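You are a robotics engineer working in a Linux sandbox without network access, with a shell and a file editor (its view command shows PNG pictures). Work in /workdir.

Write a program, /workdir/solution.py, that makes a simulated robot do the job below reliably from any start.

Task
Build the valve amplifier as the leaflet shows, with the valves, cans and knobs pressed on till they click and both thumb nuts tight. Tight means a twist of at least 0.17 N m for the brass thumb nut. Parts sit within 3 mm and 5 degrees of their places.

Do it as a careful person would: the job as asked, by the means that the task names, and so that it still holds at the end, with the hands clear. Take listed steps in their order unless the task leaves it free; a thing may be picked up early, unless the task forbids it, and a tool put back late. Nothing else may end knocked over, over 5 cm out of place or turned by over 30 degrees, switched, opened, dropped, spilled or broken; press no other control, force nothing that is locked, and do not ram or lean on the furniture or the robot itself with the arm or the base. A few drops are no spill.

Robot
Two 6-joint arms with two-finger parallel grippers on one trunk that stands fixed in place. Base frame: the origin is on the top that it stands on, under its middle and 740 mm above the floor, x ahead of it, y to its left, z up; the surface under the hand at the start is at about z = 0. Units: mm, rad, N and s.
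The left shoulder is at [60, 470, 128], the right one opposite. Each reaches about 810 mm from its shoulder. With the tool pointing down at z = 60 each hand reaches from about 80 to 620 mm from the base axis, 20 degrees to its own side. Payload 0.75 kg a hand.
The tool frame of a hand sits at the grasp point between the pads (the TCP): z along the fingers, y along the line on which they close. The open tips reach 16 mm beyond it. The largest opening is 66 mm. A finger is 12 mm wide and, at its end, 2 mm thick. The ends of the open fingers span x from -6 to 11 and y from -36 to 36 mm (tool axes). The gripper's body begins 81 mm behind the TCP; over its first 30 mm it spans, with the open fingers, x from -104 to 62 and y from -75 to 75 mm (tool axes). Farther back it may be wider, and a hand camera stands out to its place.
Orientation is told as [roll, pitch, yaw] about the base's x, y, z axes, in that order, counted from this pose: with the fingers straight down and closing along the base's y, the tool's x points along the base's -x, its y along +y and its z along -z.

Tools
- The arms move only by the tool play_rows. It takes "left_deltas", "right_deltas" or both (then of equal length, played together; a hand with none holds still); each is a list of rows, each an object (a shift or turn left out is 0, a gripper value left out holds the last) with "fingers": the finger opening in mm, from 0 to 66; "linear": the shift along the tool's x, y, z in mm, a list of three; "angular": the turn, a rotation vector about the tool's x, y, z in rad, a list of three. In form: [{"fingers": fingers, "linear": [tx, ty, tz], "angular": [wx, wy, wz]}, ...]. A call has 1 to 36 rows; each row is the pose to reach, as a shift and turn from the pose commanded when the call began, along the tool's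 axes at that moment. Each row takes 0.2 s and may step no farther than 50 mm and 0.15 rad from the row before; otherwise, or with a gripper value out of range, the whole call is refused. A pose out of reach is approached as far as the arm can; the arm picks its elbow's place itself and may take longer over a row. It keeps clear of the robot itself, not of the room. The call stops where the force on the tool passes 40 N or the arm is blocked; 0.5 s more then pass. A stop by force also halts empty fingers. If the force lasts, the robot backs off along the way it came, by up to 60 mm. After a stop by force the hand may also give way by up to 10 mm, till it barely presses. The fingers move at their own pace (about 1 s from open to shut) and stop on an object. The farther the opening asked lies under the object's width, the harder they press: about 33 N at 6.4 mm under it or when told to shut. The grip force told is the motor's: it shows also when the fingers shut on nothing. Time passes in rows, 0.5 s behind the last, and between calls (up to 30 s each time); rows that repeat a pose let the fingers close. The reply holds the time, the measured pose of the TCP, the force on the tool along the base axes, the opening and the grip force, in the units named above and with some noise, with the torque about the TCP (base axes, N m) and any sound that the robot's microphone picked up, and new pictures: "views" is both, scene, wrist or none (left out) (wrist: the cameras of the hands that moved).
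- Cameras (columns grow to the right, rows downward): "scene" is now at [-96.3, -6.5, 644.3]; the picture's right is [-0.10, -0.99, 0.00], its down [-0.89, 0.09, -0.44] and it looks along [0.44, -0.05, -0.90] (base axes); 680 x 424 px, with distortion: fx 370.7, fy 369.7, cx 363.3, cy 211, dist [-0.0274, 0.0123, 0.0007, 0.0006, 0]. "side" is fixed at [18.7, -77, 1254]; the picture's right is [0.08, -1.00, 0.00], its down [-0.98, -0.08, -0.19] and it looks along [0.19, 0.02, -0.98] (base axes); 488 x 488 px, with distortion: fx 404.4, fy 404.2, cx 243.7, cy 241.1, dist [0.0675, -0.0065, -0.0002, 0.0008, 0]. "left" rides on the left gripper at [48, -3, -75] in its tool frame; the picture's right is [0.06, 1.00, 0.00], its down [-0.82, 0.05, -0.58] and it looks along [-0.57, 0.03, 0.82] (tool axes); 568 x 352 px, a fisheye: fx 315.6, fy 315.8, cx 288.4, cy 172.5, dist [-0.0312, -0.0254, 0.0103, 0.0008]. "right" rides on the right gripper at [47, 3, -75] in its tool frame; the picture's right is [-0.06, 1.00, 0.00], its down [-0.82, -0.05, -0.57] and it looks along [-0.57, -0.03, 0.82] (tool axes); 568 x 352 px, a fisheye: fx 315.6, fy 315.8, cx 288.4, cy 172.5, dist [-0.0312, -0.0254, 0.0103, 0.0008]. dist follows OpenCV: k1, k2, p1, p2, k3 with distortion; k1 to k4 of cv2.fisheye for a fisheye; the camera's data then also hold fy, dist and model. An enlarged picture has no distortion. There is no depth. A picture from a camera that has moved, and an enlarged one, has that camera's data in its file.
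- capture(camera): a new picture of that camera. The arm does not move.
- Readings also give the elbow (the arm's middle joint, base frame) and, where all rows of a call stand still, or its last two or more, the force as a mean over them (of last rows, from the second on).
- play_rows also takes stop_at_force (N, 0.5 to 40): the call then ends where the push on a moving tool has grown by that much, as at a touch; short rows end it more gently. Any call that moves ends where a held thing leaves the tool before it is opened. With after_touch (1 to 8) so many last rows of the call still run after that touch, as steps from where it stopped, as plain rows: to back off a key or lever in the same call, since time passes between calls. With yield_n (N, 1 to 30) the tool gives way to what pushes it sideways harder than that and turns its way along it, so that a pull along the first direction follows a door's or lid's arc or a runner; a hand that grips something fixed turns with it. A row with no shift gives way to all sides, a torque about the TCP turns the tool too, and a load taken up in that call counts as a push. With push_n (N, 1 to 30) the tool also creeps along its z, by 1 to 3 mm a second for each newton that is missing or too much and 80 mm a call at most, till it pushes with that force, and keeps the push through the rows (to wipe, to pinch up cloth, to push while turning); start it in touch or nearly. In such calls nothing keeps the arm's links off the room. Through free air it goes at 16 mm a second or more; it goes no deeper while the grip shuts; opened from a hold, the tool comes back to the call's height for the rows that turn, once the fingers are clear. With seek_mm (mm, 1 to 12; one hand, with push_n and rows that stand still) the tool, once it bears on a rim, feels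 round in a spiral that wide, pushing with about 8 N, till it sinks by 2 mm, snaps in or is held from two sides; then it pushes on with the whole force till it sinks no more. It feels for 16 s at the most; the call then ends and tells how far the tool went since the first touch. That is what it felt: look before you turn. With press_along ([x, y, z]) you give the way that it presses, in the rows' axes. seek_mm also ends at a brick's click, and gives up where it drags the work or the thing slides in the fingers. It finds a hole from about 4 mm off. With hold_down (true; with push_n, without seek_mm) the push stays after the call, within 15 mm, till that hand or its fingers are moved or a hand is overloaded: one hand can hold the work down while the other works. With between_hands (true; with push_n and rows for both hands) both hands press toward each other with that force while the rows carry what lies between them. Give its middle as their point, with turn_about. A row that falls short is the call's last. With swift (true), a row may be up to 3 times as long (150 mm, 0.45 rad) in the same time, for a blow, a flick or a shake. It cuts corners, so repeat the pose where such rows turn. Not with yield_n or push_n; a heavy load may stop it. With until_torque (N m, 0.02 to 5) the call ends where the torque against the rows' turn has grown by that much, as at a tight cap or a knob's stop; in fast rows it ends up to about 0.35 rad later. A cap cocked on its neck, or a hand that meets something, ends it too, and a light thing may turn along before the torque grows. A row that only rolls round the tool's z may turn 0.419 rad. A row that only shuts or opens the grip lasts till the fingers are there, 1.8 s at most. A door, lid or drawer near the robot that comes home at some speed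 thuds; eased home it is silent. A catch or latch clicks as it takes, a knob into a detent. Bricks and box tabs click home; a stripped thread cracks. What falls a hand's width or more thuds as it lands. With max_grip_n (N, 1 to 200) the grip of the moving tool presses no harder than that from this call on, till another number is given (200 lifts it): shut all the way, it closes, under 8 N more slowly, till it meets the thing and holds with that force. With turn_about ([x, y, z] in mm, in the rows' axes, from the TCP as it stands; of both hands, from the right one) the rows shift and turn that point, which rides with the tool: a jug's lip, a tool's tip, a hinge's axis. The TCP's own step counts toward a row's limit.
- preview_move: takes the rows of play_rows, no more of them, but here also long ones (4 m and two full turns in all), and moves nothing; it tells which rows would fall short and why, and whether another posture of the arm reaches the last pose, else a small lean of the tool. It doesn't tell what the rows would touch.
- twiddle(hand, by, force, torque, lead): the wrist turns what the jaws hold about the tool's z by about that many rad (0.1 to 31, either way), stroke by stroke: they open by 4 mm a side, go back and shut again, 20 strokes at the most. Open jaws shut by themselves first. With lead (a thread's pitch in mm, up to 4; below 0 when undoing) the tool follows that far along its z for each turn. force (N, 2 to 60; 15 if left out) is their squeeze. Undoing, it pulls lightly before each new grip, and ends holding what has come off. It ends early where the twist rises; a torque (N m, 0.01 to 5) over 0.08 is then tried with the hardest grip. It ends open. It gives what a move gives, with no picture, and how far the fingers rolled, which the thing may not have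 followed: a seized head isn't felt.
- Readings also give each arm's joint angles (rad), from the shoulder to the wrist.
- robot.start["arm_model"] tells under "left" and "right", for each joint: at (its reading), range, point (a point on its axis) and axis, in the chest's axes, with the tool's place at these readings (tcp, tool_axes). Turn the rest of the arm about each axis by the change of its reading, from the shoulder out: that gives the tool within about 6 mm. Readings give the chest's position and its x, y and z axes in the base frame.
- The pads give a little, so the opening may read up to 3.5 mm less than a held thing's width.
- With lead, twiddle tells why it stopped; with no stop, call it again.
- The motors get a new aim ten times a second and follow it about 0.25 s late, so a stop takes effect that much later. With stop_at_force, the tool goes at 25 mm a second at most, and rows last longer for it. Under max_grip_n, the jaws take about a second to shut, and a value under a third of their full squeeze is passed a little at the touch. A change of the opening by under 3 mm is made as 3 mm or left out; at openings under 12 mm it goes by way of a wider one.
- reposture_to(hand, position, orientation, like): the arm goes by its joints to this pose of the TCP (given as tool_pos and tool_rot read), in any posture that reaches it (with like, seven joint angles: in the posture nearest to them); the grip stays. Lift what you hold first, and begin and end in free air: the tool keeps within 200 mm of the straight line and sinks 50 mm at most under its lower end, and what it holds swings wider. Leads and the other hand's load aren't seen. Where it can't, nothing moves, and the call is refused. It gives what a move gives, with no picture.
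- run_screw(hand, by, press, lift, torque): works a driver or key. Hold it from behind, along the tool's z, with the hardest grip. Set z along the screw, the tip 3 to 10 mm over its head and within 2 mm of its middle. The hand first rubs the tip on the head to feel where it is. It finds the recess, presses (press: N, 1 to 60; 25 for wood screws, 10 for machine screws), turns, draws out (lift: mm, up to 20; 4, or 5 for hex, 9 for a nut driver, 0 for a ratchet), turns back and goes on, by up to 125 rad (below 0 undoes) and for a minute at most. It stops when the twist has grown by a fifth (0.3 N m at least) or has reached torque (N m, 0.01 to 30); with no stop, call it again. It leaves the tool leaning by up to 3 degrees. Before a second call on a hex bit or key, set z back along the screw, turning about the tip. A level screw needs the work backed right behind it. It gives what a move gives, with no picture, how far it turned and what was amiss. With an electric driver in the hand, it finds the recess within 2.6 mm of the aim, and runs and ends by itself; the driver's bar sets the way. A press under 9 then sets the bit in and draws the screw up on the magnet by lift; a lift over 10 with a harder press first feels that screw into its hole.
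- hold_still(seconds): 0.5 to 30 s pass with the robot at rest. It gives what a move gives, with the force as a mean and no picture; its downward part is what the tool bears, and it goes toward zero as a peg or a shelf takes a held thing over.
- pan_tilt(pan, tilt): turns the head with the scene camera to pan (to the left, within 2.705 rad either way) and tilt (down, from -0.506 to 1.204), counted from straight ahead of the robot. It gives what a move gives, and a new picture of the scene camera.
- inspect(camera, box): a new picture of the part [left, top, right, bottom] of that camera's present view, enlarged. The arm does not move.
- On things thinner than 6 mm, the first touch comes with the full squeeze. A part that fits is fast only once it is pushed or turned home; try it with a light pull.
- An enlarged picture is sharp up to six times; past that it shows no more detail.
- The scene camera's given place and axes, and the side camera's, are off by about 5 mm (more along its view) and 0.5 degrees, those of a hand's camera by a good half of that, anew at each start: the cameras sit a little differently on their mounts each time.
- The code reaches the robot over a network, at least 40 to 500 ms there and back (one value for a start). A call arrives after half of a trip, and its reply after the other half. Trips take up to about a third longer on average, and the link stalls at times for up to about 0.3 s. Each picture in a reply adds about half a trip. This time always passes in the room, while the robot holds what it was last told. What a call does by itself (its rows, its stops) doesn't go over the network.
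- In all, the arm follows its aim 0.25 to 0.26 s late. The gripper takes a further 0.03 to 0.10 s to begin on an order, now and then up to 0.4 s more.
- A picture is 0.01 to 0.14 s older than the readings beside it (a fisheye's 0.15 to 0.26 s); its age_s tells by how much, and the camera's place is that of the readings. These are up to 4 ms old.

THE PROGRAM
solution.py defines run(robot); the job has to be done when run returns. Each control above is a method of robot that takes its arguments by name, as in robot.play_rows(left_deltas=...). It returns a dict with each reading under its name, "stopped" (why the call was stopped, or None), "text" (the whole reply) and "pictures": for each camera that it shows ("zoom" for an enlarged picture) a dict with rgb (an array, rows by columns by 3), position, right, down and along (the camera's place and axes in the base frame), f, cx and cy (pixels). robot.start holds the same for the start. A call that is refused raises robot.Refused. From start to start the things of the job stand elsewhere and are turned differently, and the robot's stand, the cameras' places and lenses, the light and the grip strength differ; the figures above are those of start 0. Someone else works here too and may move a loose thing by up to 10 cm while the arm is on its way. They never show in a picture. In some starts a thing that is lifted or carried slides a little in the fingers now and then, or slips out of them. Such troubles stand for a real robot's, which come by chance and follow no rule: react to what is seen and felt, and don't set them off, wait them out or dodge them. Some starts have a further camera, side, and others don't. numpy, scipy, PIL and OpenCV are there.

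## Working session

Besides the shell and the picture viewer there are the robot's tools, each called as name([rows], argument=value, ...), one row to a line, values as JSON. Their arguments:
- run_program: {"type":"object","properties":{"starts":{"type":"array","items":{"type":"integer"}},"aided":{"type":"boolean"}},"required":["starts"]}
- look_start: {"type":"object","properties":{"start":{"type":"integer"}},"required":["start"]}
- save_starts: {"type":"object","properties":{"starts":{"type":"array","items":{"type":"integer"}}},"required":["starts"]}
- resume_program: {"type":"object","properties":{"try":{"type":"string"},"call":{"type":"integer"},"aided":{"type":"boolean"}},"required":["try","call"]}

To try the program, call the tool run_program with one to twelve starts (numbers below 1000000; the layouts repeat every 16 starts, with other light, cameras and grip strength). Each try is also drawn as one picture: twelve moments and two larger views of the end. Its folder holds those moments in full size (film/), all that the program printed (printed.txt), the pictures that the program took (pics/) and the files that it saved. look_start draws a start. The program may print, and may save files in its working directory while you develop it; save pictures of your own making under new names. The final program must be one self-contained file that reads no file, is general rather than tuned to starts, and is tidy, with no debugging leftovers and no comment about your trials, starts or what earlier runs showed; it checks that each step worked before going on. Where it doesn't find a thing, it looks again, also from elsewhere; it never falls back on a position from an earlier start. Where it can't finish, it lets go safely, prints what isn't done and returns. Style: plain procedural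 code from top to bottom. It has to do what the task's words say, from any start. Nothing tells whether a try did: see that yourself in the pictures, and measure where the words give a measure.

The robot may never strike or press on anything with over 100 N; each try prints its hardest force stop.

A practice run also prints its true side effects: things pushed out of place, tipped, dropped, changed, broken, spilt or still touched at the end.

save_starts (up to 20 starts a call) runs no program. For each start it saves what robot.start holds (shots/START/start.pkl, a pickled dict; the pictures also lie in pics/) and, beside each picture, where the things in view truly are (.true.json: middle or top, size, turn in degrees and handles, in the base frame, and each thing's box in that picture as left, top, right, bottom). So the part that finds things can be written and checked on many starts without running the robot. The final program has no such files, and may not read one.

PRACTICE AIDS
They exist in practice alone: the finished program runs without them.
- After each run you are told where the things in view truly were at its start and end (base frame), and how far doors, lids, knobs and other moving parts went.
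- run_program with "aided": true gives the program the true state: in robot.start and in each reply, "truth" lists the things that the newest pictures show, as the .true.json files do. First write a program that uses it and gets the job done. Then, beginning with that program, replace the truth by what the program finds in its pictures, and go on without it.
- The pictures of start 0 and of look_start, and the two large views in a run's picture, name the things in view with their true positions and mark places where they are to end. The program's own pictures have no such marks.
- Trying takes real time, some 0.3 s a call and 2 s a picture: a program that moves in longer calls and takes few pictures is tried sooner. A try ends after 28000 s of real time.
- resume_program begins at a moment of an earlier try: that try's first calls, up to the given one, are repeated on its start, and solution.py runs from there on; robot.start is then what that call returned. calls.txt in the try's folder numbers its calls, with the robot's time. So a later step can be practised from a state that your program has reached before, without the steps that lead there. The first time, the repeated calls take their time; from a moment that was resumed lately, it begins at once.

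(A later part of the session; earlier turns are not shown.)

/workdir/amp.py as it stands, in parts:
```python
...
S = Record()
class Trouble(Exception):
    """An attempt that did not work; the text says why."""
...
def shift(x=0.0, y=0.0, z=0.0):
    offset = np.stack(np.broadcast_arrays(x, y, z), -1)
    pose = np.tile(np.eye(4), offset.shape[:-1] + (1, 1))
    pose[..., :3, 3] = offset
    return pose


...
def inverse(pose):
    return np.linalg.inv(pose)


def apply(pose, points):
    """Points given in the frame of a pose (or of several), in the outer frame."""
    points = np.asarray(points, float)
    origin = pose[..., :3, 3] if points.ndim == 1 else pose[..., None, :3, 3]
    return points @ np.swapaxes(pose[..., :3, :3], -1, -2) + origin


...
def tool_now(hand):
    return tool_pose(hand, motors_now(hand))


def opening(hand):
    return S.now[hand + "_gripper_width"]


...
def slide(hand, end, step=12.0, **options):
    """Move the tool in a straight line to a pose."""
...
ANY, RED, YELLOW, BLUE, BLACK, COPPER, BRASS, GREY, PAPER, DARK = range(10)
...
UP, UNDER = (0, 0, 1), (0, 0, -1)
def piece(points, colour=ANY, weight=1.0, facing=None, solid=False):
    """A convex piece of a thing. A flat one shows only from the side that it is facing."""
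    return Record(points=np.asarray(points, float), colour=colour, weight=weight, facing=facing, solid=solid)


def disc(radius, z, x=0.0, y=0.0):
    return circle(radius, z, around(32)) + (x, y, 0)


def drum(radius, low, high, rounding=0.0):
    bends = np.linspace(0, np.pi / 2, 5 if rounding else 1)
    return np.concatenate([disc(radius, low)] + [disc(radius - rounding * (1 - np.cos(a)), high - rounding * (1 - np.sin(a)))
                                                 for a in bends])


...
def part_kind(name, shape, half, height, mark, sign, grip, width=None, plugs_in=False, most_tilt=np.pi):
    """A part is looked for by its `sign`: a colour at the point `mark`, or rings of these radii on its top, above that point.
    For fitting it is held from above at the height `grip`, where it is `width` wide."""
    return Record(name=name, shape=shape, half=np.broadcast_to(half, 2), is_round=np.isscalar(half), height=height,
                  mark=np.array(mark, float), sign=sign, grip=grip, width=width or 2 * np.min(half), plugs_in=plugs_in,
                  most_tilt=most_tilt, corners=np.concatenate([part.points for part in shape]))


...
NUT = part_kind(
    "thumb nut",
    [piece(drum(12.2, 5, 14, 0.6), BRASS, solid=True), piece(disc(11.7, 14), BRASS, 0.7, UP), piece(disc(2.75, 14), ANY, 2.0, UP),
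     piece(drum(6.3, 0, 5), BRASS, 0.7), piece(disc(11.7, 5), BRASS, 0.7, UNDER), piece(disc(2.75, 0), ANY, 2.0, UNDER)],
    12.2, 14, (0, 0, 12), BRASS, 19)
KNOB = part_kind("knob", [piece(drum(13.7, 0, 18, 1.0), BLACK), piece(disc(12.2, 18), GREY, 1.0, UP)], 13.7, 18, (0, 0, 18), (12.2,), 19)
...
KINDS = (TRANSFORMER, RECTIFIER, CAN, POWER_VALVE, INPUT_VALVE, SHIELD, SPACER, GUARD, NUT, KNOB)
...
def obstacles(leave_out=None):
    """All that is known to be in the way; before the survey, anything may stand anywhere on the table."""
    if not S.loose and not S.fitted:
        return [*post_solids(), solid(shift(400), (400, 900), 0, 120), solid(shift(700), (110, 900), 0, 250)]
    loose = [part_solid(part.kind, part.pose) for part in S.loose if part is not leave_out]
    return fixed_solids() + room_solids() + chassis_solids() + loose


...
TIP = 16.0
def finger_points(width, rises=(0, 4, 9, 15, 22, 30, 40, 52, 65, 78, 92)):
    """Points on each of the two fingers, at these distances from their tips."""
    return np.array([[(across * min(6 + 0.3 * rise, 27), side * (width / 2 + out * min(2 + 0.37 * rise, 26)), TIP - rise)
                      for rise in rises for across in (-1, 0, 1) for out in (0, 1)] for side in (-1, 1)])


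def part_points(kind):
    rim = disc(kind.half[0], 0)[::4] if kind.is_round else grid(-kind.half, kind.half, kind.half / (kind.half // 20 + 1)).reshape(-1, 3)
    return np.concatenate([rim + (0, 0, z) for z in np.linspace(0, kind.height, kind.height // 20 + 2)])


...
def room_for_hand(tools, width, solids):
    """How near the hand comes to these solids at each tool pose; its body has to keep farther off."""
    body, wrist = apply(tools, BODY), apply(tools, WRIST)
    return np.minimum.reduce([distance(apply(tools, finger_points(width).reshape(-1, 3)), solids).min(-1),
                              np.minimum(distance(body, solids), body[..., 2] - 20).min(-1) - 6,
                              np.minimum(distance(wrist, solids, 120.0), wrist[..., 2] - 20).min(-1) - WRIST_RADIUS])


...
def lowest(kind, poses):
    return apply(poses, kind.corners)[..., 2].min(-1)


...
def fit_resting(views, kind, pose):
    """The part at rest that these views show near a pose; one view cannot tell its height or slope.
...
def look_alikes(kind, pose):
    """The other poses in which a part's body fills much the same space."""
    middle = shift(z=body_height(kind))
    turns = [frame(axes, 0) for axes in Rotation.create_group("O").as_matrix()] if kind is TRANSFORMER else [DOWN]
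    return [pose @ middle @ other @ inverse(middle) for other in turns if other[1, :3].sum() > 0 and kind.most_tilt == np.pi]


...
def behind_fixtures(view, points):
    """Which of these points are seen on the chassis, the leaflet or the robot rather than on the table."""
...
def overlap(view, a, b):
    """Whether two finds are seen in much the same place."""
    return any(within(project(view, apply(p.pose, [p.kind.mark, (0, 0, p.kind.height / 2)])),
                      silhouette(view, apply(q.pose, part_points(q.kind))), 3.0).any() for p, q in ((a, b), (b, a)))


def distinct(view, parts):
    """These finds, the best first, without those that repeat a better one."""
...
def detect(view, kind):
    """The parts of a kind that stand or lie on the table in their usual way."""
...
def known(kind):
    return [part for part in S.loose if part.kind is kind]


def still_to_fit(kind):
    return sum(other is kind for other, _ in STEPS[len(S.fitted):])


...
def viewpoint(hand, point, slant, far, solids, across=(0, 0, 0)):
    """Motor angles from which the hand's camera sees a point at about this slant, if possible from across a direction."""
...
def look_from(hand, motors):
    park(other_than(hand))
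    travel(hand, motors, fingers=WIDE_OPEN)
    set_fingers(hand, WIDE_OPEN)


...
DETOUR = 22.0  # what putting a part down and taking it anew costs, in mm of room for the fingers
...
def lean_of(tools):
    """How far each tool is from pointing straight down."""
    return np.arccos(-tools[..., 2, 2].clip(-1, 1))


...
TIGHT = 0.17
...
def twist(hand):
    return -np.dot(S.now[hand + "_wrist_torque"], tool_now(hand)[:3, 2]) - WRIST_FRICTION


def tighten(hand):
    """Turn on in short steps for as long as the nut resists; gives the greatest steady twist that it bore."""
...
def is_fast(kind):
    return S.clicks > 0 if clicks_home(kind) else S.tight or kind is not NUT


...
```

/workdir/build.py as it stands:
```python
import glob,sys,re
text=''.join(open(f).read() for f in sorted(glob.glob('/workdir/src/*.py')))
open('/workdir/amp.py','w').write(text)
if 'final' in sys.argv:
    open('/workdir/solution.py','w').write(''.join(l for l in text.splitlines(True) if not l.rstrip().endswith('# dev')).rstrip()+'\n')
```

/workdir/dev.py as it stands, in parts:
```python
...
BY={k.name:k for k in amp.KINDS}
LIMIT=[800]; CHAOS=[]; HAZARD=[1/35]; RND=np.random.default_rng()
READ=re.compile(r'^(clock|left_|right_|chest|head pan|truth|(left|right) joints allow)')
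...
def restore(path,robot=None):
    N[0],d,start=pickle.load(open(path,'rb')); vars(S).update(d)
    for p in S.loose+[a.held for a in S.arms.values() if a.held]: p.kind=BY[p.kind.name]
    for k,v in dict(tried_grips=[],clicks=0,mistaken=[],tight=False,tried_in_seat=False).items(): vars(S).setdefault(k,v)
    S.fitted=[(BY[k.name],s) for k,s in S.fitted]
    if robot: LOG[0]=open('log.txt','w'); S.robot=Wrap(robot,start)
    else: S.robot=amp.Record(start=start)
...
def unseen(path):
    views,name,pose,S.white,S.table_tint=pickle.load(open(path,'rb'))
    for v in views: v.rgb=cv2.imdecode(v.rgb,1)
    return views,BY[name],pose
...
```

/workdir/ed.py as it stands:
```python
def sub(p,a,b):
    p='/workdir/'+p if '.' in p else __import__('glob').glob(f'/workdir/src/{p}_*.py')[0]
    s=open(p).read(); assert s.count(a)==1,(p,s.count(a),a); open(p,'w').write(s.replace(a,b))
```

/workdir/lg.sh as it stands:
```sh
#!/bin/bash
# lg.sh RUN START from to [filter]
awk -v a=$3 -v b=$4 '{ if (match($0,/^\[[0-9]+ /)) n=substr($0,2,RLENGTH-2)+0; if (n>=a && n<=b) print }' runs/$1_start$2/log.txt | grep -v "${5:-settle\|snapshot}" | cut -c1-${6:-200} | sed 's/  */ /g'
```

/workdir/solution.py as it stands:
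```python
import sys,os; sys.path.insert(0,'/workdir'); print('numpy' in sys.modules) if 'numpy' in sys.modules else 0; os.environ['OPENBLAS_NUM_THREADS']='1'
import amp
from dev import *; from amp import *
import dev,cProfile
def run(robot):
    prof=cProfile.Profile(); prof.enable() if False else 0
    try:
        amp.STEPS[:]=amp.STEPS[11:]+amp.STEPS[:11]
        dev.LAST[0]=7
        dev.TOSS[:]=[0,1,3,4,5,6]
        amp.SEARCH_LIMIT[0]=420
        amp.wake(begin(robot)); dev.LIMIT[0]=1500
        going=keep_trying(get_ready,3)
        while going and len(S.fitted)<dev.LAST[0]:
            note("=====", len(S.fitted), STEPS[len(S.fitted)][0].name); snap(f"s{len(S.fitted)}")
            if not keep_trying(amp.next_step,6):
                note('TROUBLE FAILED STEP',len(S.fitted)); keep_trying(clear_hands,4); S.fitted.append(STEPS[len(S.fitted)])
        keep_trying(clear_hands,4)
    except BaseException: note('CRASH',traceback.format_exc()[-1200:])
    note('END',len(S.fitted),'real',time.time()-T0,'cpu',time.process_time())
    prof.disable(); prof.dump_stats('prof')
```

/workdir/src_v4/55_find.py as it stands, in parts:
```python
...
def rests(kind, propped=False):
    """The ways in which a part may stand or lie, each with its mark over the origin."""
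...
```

View /workdir/v/a.png

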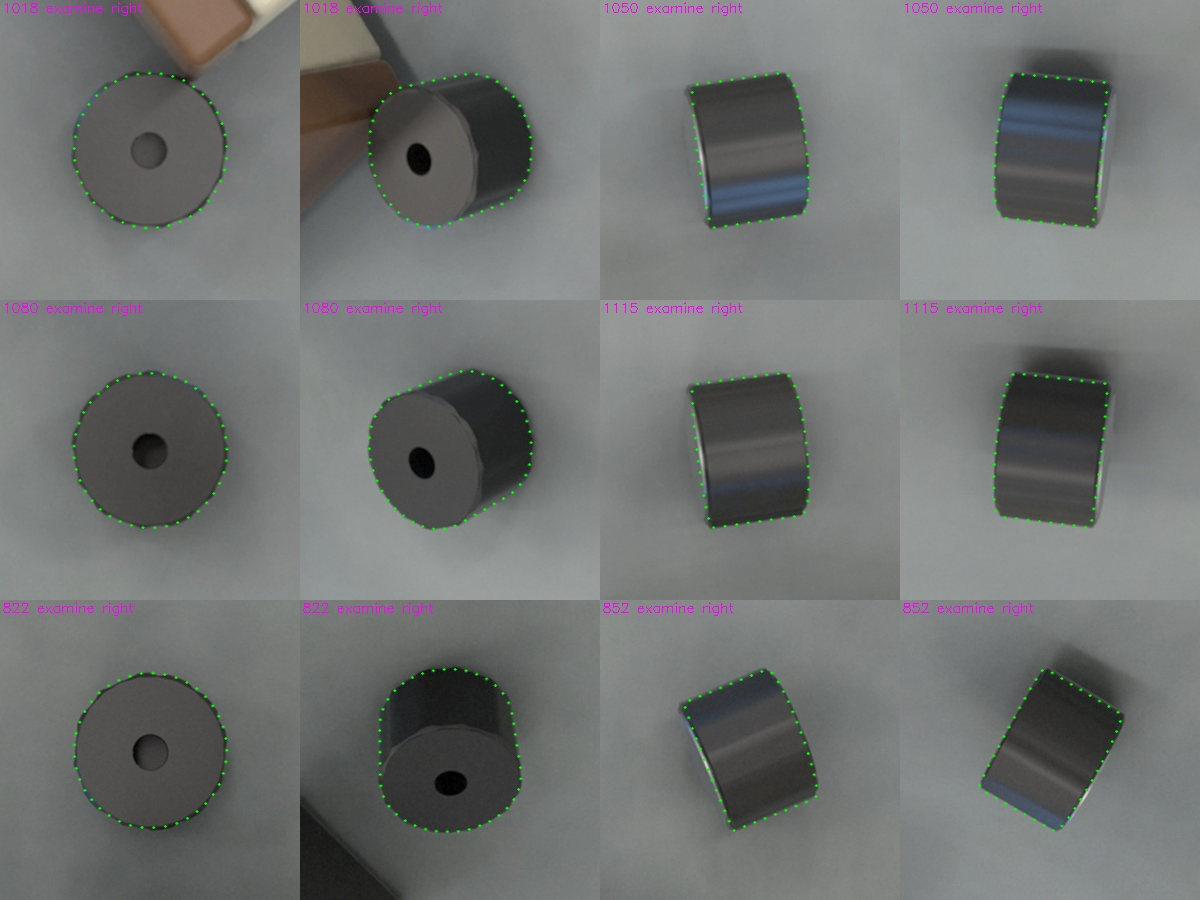

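```bash
cd /workdir && ./lg.sh 036 70 63 760 'travel\|settle\|snap\|PRINT\|reached\|survey' 170 | head -60; echo; ./lg.sh 036 71 63 650 'travel\|settle\|snap\|PRINT\|reached\|survey' 170 | head -70
```

```text
[63 99s] leaflet 0.78 [ 528. -136.] -0.05
[63 99s] ===== 0 guard spacer
[69 132s] examined guard spacer 0.72 100.15 1 [ 389.68 -431.86 26.26] [0.4 0.86 0.26] [-0.01 -0. 1. ]
[71 132s] grip right to fit it 48.00 lean 0.26 0.26 room 16.41 16.41 30.00 cost 5.20 reach 0.82 365.61
[77 144s] last look 0.79 [-0.05 -0.02 -0.03]
[81 150s] closed right 17.70 [-14.06 1.47 46.24]
[85 159s] CHAOS guard spacer right [328.6214592852721, -190.9444299287906, 118.4610733336156]
[85 159s] TROUBLE the guard spacer slipped out of the right hand 
[89 167s] chassis [ 0.03 0.12 -0.01] 22 22
[104 199s] examined guard spacer 0.70 94.85 1 [ 446.54 -425.22 26.72] [-0.37 0.74 0.72] [-0. 0.01 1. ]
[107 205s] search [ 286.27 -172.82 45. ] 0 [([459.0, -204.0, 10.0], 0.58)]
[113 224s] examined guard spacer 0.11 -11.20 1 [ 452.95 -201.15 16.87] [-5.73 2.4 6.87] [-0.01 1. 0.01]
[116 232s] search [ 240. -140. 45.] 0 [([419.0, -193.0, 44.0], 0.49), ([281.0, -175.0, 157.0], 0.3), ([283.0, -135.0, 157.0], 0.28)]
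[122 252s] examined guard spacer 0.11 -12.08 1 [ 433.14 -197.76 23.84] [ 13.68 -5.21 -20.54] [ 0.01 -1. 0.01]
[128 267s] examined guard spacer 0.21 -0.03 1 [ 293.04 -183.89 154.58] [12.08 -8.99 -2.13] [-0.01 0.01 1. ]
[131 277s] search [ 380. -140. 45.] 0 [([297.0, -228.0, 55.0], 0.38), ([451.0, -109.0, 10.0], 0.28), ([481.0, -92.0, 38.0], 0.27), ([449.0, -33.0, 16.0], 0.26)]
[137 295s] examined guard spacer 0.37 20.83 1 [ 297.72 -231.93 53.75] [ 0.26 -3.98 -1.25] [-0.98 0.2 -0.01]
[143 312s] examined guard spacer 0.38 23.16 1 [ 297.44 -231.11 54.68] [-0.27 0.81 0.93] [-0.98 0.2 -0. ]
[145 312s] grip right to move it 26.10 lean 2.36 0.78 room -0.92 -0.92 3.85 cost 26.68 reach 0.41 431.86
[149 328s] last look 0.33 [ 0.03 -0.04 -0.17]
[153 335s] closed right 19.80 [-23.3 2.67 -14.71]
[158 336s] set down right [145. -55. 26.] [0. 0. 1.] [ 0. 0. -1.] 55.68 [ 0.5 0.49 -0.71] 16
[162 349s] held right [0.21 0.09] [-11.17 -2.84 -1.01 0. -0.26 -0. ] [0.11, 0.11, 0.09, 0.09, 0.1]
[172 374s] examined guard spacer 0.57 65.50 1 [159.45 -41.91 8.78] [ 14.45 13.09 -17.22] [ 0.69 0.73 -0.01]
[174 374s] grip left to move it 16.00 lean 1.57 0.01 room 6.05 6.05 30.00 cost 44.84 reach 0.44 528.61
[180 386s] last look 0.59 [ 0.19 -0.03 0.21]
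[184 393s] closed left 17.40 [-14.75 0.84 7.39]
[189 395s] set down left [140. 235. 10.] [0.71 0.71 0. ] [0.69 0.69 0.2 ] -11.05 [ 0.14 0.14 -0.98] 8
[195 420s] held left [0.62 0. ] [ 0.47 0.07 -0.79 -0. 0. 0. ] [0.23, 0.23, 0.31, 0.15, 0.31]
[205 441s] examined guard spacer 0.64 82.93 1 [ 446.52 -425.22 26.62] [-0.02 -0. -0.1 ] [0. 0.01 1. ]
[207 441s] grip right to fit it 48.00 lean 0.26 0.26 room 19.96 19.96 27.82 cost 5.20 reach 0.66 443.69
[211 450s] last look 0.80 [-0.02 -0.03 -0.02]
[215 456s] closed right 17.40 [-13.5 -1.48 44.5 ]
[216 458s] turn 10.31 -1.84 0.37 [ 1.18 0.64 1.08 -0.16 1.18 -2.44]
[219 465s] held right [0.59 0.26] [-0.25 0.82 -0.35 0. -0.01 0. ] [0.42, 0.28, 0.31, 0.3, 0.33]
[224 476s] lowered [ 0.45 0.56 70.2 ] stopped in row 2 ( [-2.2, -6.1, -2.5]
[225 478s] pushed [] [-2.18 -0.41 69.19] None [0.6, 0.8, 3.6] 17.40 0
[226 492s] pushed ['seek_mm'] [ 0.95 2.93 -1.69] stopped in row 8 ( [-0.1, -0.5, 3.7] 17.40 0
[236 506s] examined guard spacer 0.46 47.95 1 [301.03 37.43 71.41] [-0.94 -4.5 0.41] [ 0. -0. 1.]
[236 506s] seat guard spacer [ 4.48 -0.97 0.41] [0. 0. 1.] 1.00
[236 506s] seat guard spacer [ 4.48 -0.97 0.41] [0. 0. 1.] 1.00
[236 506s] TROUBLE the guard spacer does not sit fast in its place 
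[240 516s] chassis [4.85 2.04 1.33] 22 0
[255 560s] examined guard spacer 0.04 -7.88 1 [354.63 24.27 126.9 ] [ 21.11 -16.41 100.9 ] [ 0.72 -0.32 0.62]
[259 572s] search [ 446.52 -425.22 0. ] 0 []
[262 581s] search [ 380. -420. 0.] 0 [([213.0, -436.0, 28.0], 0.46), ([401.0, -363.0, 16.0], 0.32)]
[268 598s] examined guard spacer 0.26 9.77 1 [ 210.36 -435.54 41.89] [-2.55 0.33 14.37] [-0. -0.01 1. ]
[274 611s] examined guard spacer 0.17 -3.40 1 [ 385.96 -355.8 44.81] [-15.31 7.09 28.42] [-0.73 -0.69 -0. ]
[277 618s] search [ 520. -420. 0.] 0 [([496.0, -483.0, 38.0], 0.28)]
[283 633s] examined guard spacer 0.18 -2.17 1 [ 498.49 -481.86 45.89] [2.7 0.66 7.89] [-0.71 0.7 -0.01]
[286 641s] search [ 380. -560. 0.] 0 []
[289 652s] search [ 520. -560. 0.] 0 []
[292 663s] search [ 380. -280. 0.] 0 [([420.0, -138.0, 56.0], 0.29)]
[298 683s] examined guard spacer 0.17 -3.48 1 [ 431.26 -147.58 33.94] [ 11.25 -9.82 -21.57] [-0.01 1. 0.01]
[301 695s] search [ 520. -280. 0.] 0 []
[304 709s] search [ 446.52 -425.22 0. ] 0.50 [([507.0, -356.0, 56.0], 0.33)]
[310 727s] examined guard spacer 0.04 -21.16 1 [ 527.75 -355.1 28.07] [ 20.25 0.4 -27.63] [ 0.98 -0.16 0.12]
[313 734s] search [ 240. -420. 0.] 0 [([199.0, -385.0, 56.0], 0.45), ([214.0, -432.0, 54.0], 0.42)]
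[319 749s] examined guard spacer 0.31 16.59 1 [ 195.74 -381.47 35.22] [ -3.1 3.42 -20.47] [ 0. -0. 1.]
[322 756s] search [ 446.52 -425.22 0. ] 0 []

[63 101s] leaflet 0.81 [ 544. -104.] -0.03
[63 101s] ===== 0 guard spacer
[69 134s] examined guard spacer 0.65 86.50 1 [ 504.54 -328.74 26.77] [-0.96 0.24 0.77] [0. 0. 1.]
[71 134s] grip right to fit it 48.00 lean 0.26 0.26 room 33.45 28.11 30.00 cost 5.20 reach 0.73 450.26
[77 145s] last look 0.68 [ 0.01 0.15 -0.15]
[83 154s] closed right 17.60 [10.83 0.59 43.84]
[87 162s] CHAOS guard spacer right [437.35943645247414, -152.4517685441762, 100.58671385071236]
[87 162s] TROUBLE the guard spacer slipped out of the right hand 
[91 169s] chassis [ 0.04 0.15 -0.01] 22 22
[106 202s] examined guard spacer 0.75 104.40 1 [ 143.61 -142.22 25.74] [-0.12 -0. -0.26] [-0. -0.01 1. ]
[112 212s] examined guard spacer 0.08 -15.42 1 [ 424.56 -109.04 18.68] [ 4.92 19.81 -7.32] [-0. 0.97 0.24]
[115 221s] search [ 400.68 -138. 0. ] 0 [([441.0, -170.0, 112.0], 0.32), ([443.0, -31.0, 50.0], 0.31)]
[121 238s] examined guard spacer 0.06 -17.42 1 [ 459.56 -160.7 18.99] [ 18.91 9. -92.71] [-0.99 0.01 -0.12]
[127 250s] examined guard spacer 0.11 -11.64 1 [436.94 -26.75 38.32] [ -5.86 3.84 -11.34] [-0.02 -1. -0.01]
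[130 258s] search [ 380. -140. 45.] 0 [([375.0, -79.0, 157.0], 0.44), ([431.0, -169.0, 140.0], 0.35)]
[136 275s] examined guard spacer 0.09 -14.48 1 [372.43 -74.75 140.59] [ -2.34 4.31 -16.12] [ 0.05 1. -0.03]
[142 290s] examined guard spacer 0.12 -11.56 1 [ 422.72 -166.86 20.78] [ -8.35 1.74 -118.93] [0.03 1. 0. ]
[145 301s] search [ 520. -140. 0.] 0 [([419.0, -227.0, 16.0], 0.43)]
[151 318s] examined guard spacer 0.10 0.37 1 [ 435. -209.68 125.08] [ 15.68 17. 108.69] [0.02 0.99 0.11]
[155 336s] search [380. 0. 45.] 0 [([378.0, -70.0, 157.0], 0.27), ([454.0, 44.0, 28.0], 0.25)]
[162 363s] examined guard spacer 0.13 -13.81 1 [373.95 -93.19 92.31] [ -3.59 -23.46 -64.39] [0.25 0.02 0.97]
[169 384s] examined guard spacer 0.11 -12.86 1 [450.35 28.53 25.31] [ -3.67 -15.67 -2.39] [ 0.03 1. -0. ]
[173 397s] search [ 380. -280. 0.] 0 []
[176 413s] search [ 240. -140. 45.] 0 [([344.0, -215.0, 95.0], 0.81), ([131.0, -142.0, 28.0], 0.73)]
[182 434s] examined guard spacer 0.09 -13.65 1 [ 357.33 -220.5 84.01] [ 13.24 -5.17 -10.65] [0.01 1. 0. ]
[186 451s] search [520. 0. 0.] 0 [([456.0, -136.0, 16.0], 0.46), ([451.0, -75.0, 44.0], 0.31), ([461.0, 41.0, 56.0], 0.28)]
[193 477s] examined guard spacer 0.11 -11.34 1 [ 461.14 -130.6 29.96] [ 5.5 5.57 13.57] [ 1. 0.03 -0.06]
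[199 491s] examined guard spacer 0.16 -5.58 1 [445.1 -83.14 22.94] [ -5.62 -8.33 -21.45] [-0.03 -1. -0. ]
[202 500s] search [ 520. -280. 0.] 0 []
[205 512s] search [ 400.68 -138. 0. ] 0.50 [([486.0, -199.0, 112.0], 0.47)]
[211 527s] examined guard spacer 0.09 -16.21 1 [ 476.75 -217.12 22.19] [ -9.61 -18.29 -89.51] [ 0.02 1. -0.06]
[215 542s] search [240. 0. 45.] 0 [([405.0, 17.0, 66.0], 0.45), ([287.0, -8.0, 157.0], 0.36), ([125.0, 24.0, 16.0], 0.29), ([347.0, 15.0, 83.0], 0.25)]
[221 561s] examined guard spacer 0.19 -1.42 1 [411.54 18.45 65.83] [ 6.51 1.21 -0.17] [0.01 1. 0.02]
[227 578s] examined guard spacer 0.27 9.33 1 [298.99 -11.92 154.57] [12.39 -3.59 -2.14] [-0.01 0. 1. ]
[231 591s] search [ 240. -280. 0.] 0 [([192.0, -323.0, 56.0], 0.44), ([277.0, -321.0, 56.0], 0.43)]
[237 609s] examined guard spacer 0.30 15.80 1 [ 188.15 -326.23 35.58] [ -4.1 -3.34 -20.12] [ 0.01 -0.01 1. ]
[243 623s] examined guard spacer 0.75 104.37 1 [ 143.84 -142.55 26.04] [ 0.23 -0.33 0.3 ] [-0.01 0. 1. ]
[245 623s] grip right to fit it 48.00 lean 0.26 0.26 room 44.27 30.00 30.00 cost 5.20 reach 0.76 385.09
[251 635s] last look 0.82 [-0. 0.02 -0.02]
[255 642s] closed right 17.40 [-13.28 3.11 45.72]
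[256 644s] turn 8.75 -1.21 0.36 [ 1.17 0.65 1.07 -0.14 1.2 -2.56]
[259 649s] held right [0.55 0.29] [-0.57 -2.87 0.1 -0. -0. -0. ] [0.42, 0.34, 0.34, 0.33, 0.34]
[264 659s] lowered [ 0.31 -2.25 69.36] stopped in row 3 ( [1.6, 2.5, 2.1]
[265 662s] pushed [] [ 0.75 -3.35 69.16] None [3.0, 4.8, 10.3] 17.40 0
[266 673s] pushed ['seek_mm'] [ 1. -1.62 -0.93] None [0.2, 1.5, 10.5] 17.40 0
[276 688s] examined guard spacer 0.50 56.37 1 [305.6 39.88 70.77] [-0.71 0.22 -0.23] [0. 0. 1.]
[276 688s] seat guard spacer [-0.19 -0.79 -0.23] [-0. 0. 1.] 1.00
[276 688s] seat guard spacer [-0.19 -0.79 -0.23] [-0. 0. 1.] 1.00
[276 688s] ===== 1 guard spacer
[282 699s] examined guard spacer 0.21 -0.75 1 [ 187.96 -326.56 36.02] [-0.19 -0.34 0.43] [ 0.02 -0.03 1. ]
[282 699s] TROUBLE the guard spacer is not where it was thought to be 
[286 709s] chassis [ 0.05 0.15 -0.02] 22 22
[298 738s] search [ 304.03 -246.33 45. ] 0 [([410.0, -221.0, 38.0], 0.3)]
[304 755s] examined guard spacer 0.16 -4.70 1 [ 420.96 -228.07 23.46] [ 11.39 -7.06 -14.54] [-0.03 -1. 0. ]
[307 764s] search [ 240. -280. 0.] 0 [([388.0, -240.0, 25.0], 0.51), ([193.0, -323.0, 56.0], 0.38), ([207.0, -160.0, 84.0], 0.29)]
[313 779s] examined guard spacer 0.10 -0.47 1 [ 408.26 -249.99 149.18] [ 20.67 -9.96 123.73] [-0.11 0.48 0.87]
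[319 791s] examined guard spacer 0.24 5.72 1 [ 182.71 -321.42 26.44] [ -9.84 1.54 -29.26] [-0.29 0.44 0.85]
[322 798s] search [ 380. -280. 0.] 0 [([284.0, -322.0, 28.0], 0.4)]
[328 813s] examined guard spacer 0.33 19.94 1 [ 282.35 -324.11 29.34] [-1.99 -1.78 1.64] [ 0. -0. 1.]
[334 824s] examined guard spacer 0.30 14.81 1 [ 281.91 -324.34 29.97] [-0.44 -0.23 0.63] [-0.01 -0. 1. ]
[334 824s] TROUBLE the guard spacer is not where it was thought to be 
[338 834s] chassis [ 0.05 0.15 -0.01] 22 22
[350 859s] search [ 304.03 -246.33 45. ] 0 []
[353 869s] search [ 240. -280. 0.] 0 [([457.0, -247.0, 28.0], 0.41), ([192.0, -322.0, 56.0], 0.31), ([280.0, -324.0, 28.0], 0.28)]
[359 884s] examined guard spacer 0.12 -10.50 1 [ 458.6 -245.69 24.45] [ 1.96 1.2 -3.06] [ 1. -0.03 0. ]
[365 895s] examined guard spacer 0.05 -19.09 1 [ 199.75 -316.77 20.76] [ 7.43 5.54 -34.94] [-0.74 -0.66 -0.13]
[368 902s] search [ 380. -280. 0.] 0 [([293.0, -319.0, 56.0], 0.36)]
[374 915s] examined guard spacer 0.22 2.86 1 [ 280.71 -326.03 26.79] [-12.41 -6.8 -28.9 ] [0.13 0.11 0.99]
[377 924s] search [ 240. -140. 45.] 0 [([268.0, -289.0, 112.0], 0.59), ([452.0, -65.0, 10.0], 0.5)]
[383 938s] examined guard spacer 0.03 -20.83 1 [ 277.46 -274.81 94.18] [ 9.71 13.82 -17.52] [ 1. -0.02 0.04]
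```

```bash
cd /workdir && cat ed.py && cat > /tmp/e.py <<'EOF'
import sys; sys.path.insert(0,'/workdir')
from ed import sub
# nut: not tight while the fingertips may rub on the guard, nor when seen too high
sub('70','''        if (not ran_free or twist(hand) > 0.12) and tighten(hand) > TIGHT + 0.02:
''','''        rubs = (inverse(S.chassis @ seat) @ tool_now(hand))[2, 3] < TIP + 2  # the fingertips, on the guard
        if (not ran_free or twist(hand) > 0.12) and not rubs and tighten(hand) > TIGHT + 0.02:
''')
sub('90','''    if not part or not is_fast(kind):
        raise Trouble(''','''    if not part or not is_fast(kind):
        S.tight = False
        raise Trouble(''')
# knob: its underside
sub('44','''KNOB = part_kind("knob", [piece(drum(13.7, 0, 18, 1.0), BLACK), piece(disc(12.2, 18), GREY, 1.0, UP)], 13.7, 18, (0, 0, 18), (12.2,), 19)''',
'''KNOB = part_kind(
    "knob",
    [piece(drum(13.7, 0, 18, 1.0), BLACK), piece(disc(12.2, 18), GREY, 1.0, UP), piece(disc(3.2, 0), ANY, 3.0, UNDER)],
    13.7, 18, (0, 0, 18), (12.2,), 19)''')
sub('55','''    for slant in (0, 0.7):
        look_from(hand, viewpoint(hand, middle, slant, 190 + 0.8 * kind.half.max(), obstacles(part), part.pose[:3, 2] * (1, 1, 0)))
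''','''    axis = part.pose[:3, 2] * (1, 1, 0)
    across = np.cross(axis, UP) if kind in (KNOB, NUT) else axis  # only their faces tell which way round these two lie
    for slant in (0, 0.7):
        look_from(hand, viewpoint(hand, middle, slant, 190 + 0.8 * kind.half.max(), obstacles(part), across))
''')
sub('55','''    hidden = [part for part in S.loose if behind_fixtures(view, apply(part.pose, part_points(part.kind))).any()]
    S.loose = [part for kind in KINDS if still_to_fit(kind) for part in
               distinct(view, detect(view, kind) + [old for old in hidden if old.kind is kind])[:still_to_fit(kind)]]
''','''    S.loose = [part for part in S.loose if behind_fixtures(view, apply(part.pose, part_points(part.kind))).any()]
    for kind in KINDS:
        missing = still_to_fit(kind) - len(known(kind))
        if missing > 0:
            S.loose += [part for part in detect(view, kind) if not any(overlap(view, part, old) for old in known(kind))][:missing]
''')
sub('60','''    tools = poses @ grip[..., None, None, :, :]
    cost = DETOUR * (abs(faces[:, None]) * (not kind.plugs_in) + abs(shares))
    return rests[..., 0, :, :], poses, np.where((room_to_grip(tools, kind.width, []) > 0) & (lean_of(tools) < 1.15), cost, np.inf)
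''','''    tools = poses @ grip[..., None, None, :, :]
    drop = np.maximum(2 - lowest_tip(tools, kind.width), 0)
    cost = DETOUR * (abs(faces[:, None]) * (not kind.plugs_in) + abs(shares)) + 15 * drop
    possible = (room_for_hand(shift(z=drop) @ tools, kind.width, []) > 0) & (lean_of(tools) < 1.15) & (drop < 9)
    return rests[..., 0, :, :], shift(z=drop) @ poses, np.where(possible, cost, np.inf)
''')
sub('60','''def room_to_grip(tools, width, solids):
    """Like room_for_hand, but the fingertips also have to stay above the table."""
    tips = apply(tools, finger_points(width, (0,)).reshape(-1, 3))
    return np.minimum(room_for_hand(tools, width, solids), 20 * (tips[..., 2].min(-1) - 1.5))
''','''def lowest_tip(tools, width):
    return apply(tools, finger_points(width, (0,)).reshape(-1, 3))[..., 2].min(-1)


def room_to_grip(tools, width, solids):
    """Like room_for_hand, but the fingertips also have to stay above the table."""
    return np.minimum(room_for_hand(tools, width, solids), 20 * (lowest_tip(tools, width) - 1.5))
''')
sub('60','''    slide(hand, shift(z=-1.5 - lowest(kind, tool @ held.pose)) @ tool, stop_at_force=8)
''','''    slide(hand, shift(z=-min(lowest(kind, tool @ held.pose) + 1.5, lowest_tip(tool, opening(hand)))) @ tool, stop_at_force=8)
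''')
EOF
python3 /tmp/e.py && python3 build.py && cat > f5.py <<'EOF'
from dev import *; from amp import *
restore('runs/036_start69/t9.pkl')
import glob
for run,n in [(69,1018),(69,1050),(69,1080),(69,1115),(69,1147),(68,822),(68,852),(68,816),(69,1012)]:
    views,kind,pose=unseen(f'runs/036_start{run}/seen/{n:04d}_examine.pkl')
    fits=[fit_resting(views,kind,p) for p in [pose]+look_alikes(kind,pose)]
    print(run,n,[(f.pose[:3,2].round(2),round(f.score,2),round(f.evidence,1)) for f in fits])
EOF
python3 f5.py
```

```text
def sub(p,a,b):
    p='/workdir/'+p if '.' in p else __import__('glob').glob(f'/workdir/src/{p}_*.py')[0]
    s=open(p).read(); assert s.count(a)==1,(p,s.count(a),a); open(p,'w').write(s.replace(a,b))
PRINT 69 1018 [(array([ 0.03, -0.01, -1.  ]), np.float64(0.58), np.float64(58.2)), (array([-0.01,  0.01,  1.  ]), np.float64(0.29), np.float64(13.3))]
PRINT 69 1050 [(array([ 0.01, -1.  , -0.06]), np.float64(0.52), np.float64(26.6)), (array([-0.01,  1.  ,  0.06]), np.float64(0.49), np.float64(23.8))]
PRINT 69 1080 [(array([ 0.  ,  0.02, -1.  ]), np.float64(0.62), np.float64(65.2)), (array([-0.01, -0.  ,  1.  ]), np.float64(0.29), np.float64(13.0))]
PRINT 69 1115 [(array([-0.  , -1.  , -0.08]), np.float64(0.62), np.float64(34.3)), (array([0.  , 1.  , 0.07]), np.float64(0.58), np.float64(31.2))]
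PRINT 69 1147 [(array([ 0.02, -1.  , -0.09]), np.float64(0.66), np.float64(37.4)), (array([-0.01,  1.  ,  0.09]), np.float64(0.62), np.float64(34.2))]
PRINT 68 822 [(array([-0.01,  0.  , -1.  ]), np.float64(0.5), np.float64(46.0)), (array([0.02, 0.  , 1.  ]), np.float64(0.33), np.float64(19.5))]
PRINT 68 852 [(array([ 0.04,  1.  , -0.04]), np.float64(0.48), np.float64(23.2)), (array([-0.04, -1.  ,  0.04]), np.float64(0.46), np.float64(21.6))]
PRINT 68 816 [(array([ 0.02, -0.  ,  1.  ]), np.float64(0.61), np.float64(60.1)), (array([-0.03,  0.  , -1.  ]), np.float64(0.26), np.float64(8.8))]
PRINT 69 1012 [(array([0.01, 0.01, 1.  ]), np.float64(0.59), np.float64(57.7)), (array([-0.01, -0.01, -1.  ]), np.float64(0.25), np.float64(8.0))]
```

```bash
cd /workdir && python3 mkres.py fresh && sed -i 's/^LIMIT=\[800\]/LIMIT=[1100]/' dev.py && cat solution.py && cat rep.sh
```

```text
import sys,os; sys.path.insert(0,'/workdir'); print('numpy' in sys.modules) if 'numpy' in sys.modules else 0; os.environ['OPENBLAS_NUM_THREADS']='1'
import amp
from dev import *; from amp import *
import dev,cProfile
def run(robot):
    prof=cProfile.Profile(); prof.enable() if False else 0
    try:
        amp.run(begin(robot))
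    except BaseException: note('CRASH',traceback.format_exc()[-1200:])
    note('END',len(S.fitted),'real',time.time()-T0,'cpu',time.process_time())
    prof.disable(); prof.dump_stats('prof')
#!/bin/bash
# rep.sh RUN : troubles of every start
for d in runs/$1_*; do echo "== $d"; grep -h "TROUBLE\|END\|CRASH\|Error\|CHAOS" $d/log.txt | cut -c1-130 | awk '{k=$0; sub(/^\[[^]]*\]/,"",k); if(k!=p) print; p=k}'; grep -h "heard: [^s]\|left the tool\|40 N\|blocked\|out of reach\|REFUSED" $d/acts.txt | grep -v preview_move | sed 's/ p=.*stop=/ /; s/play_rows//; s/_deltas//' | cut -c1-${2:-210}; done
```

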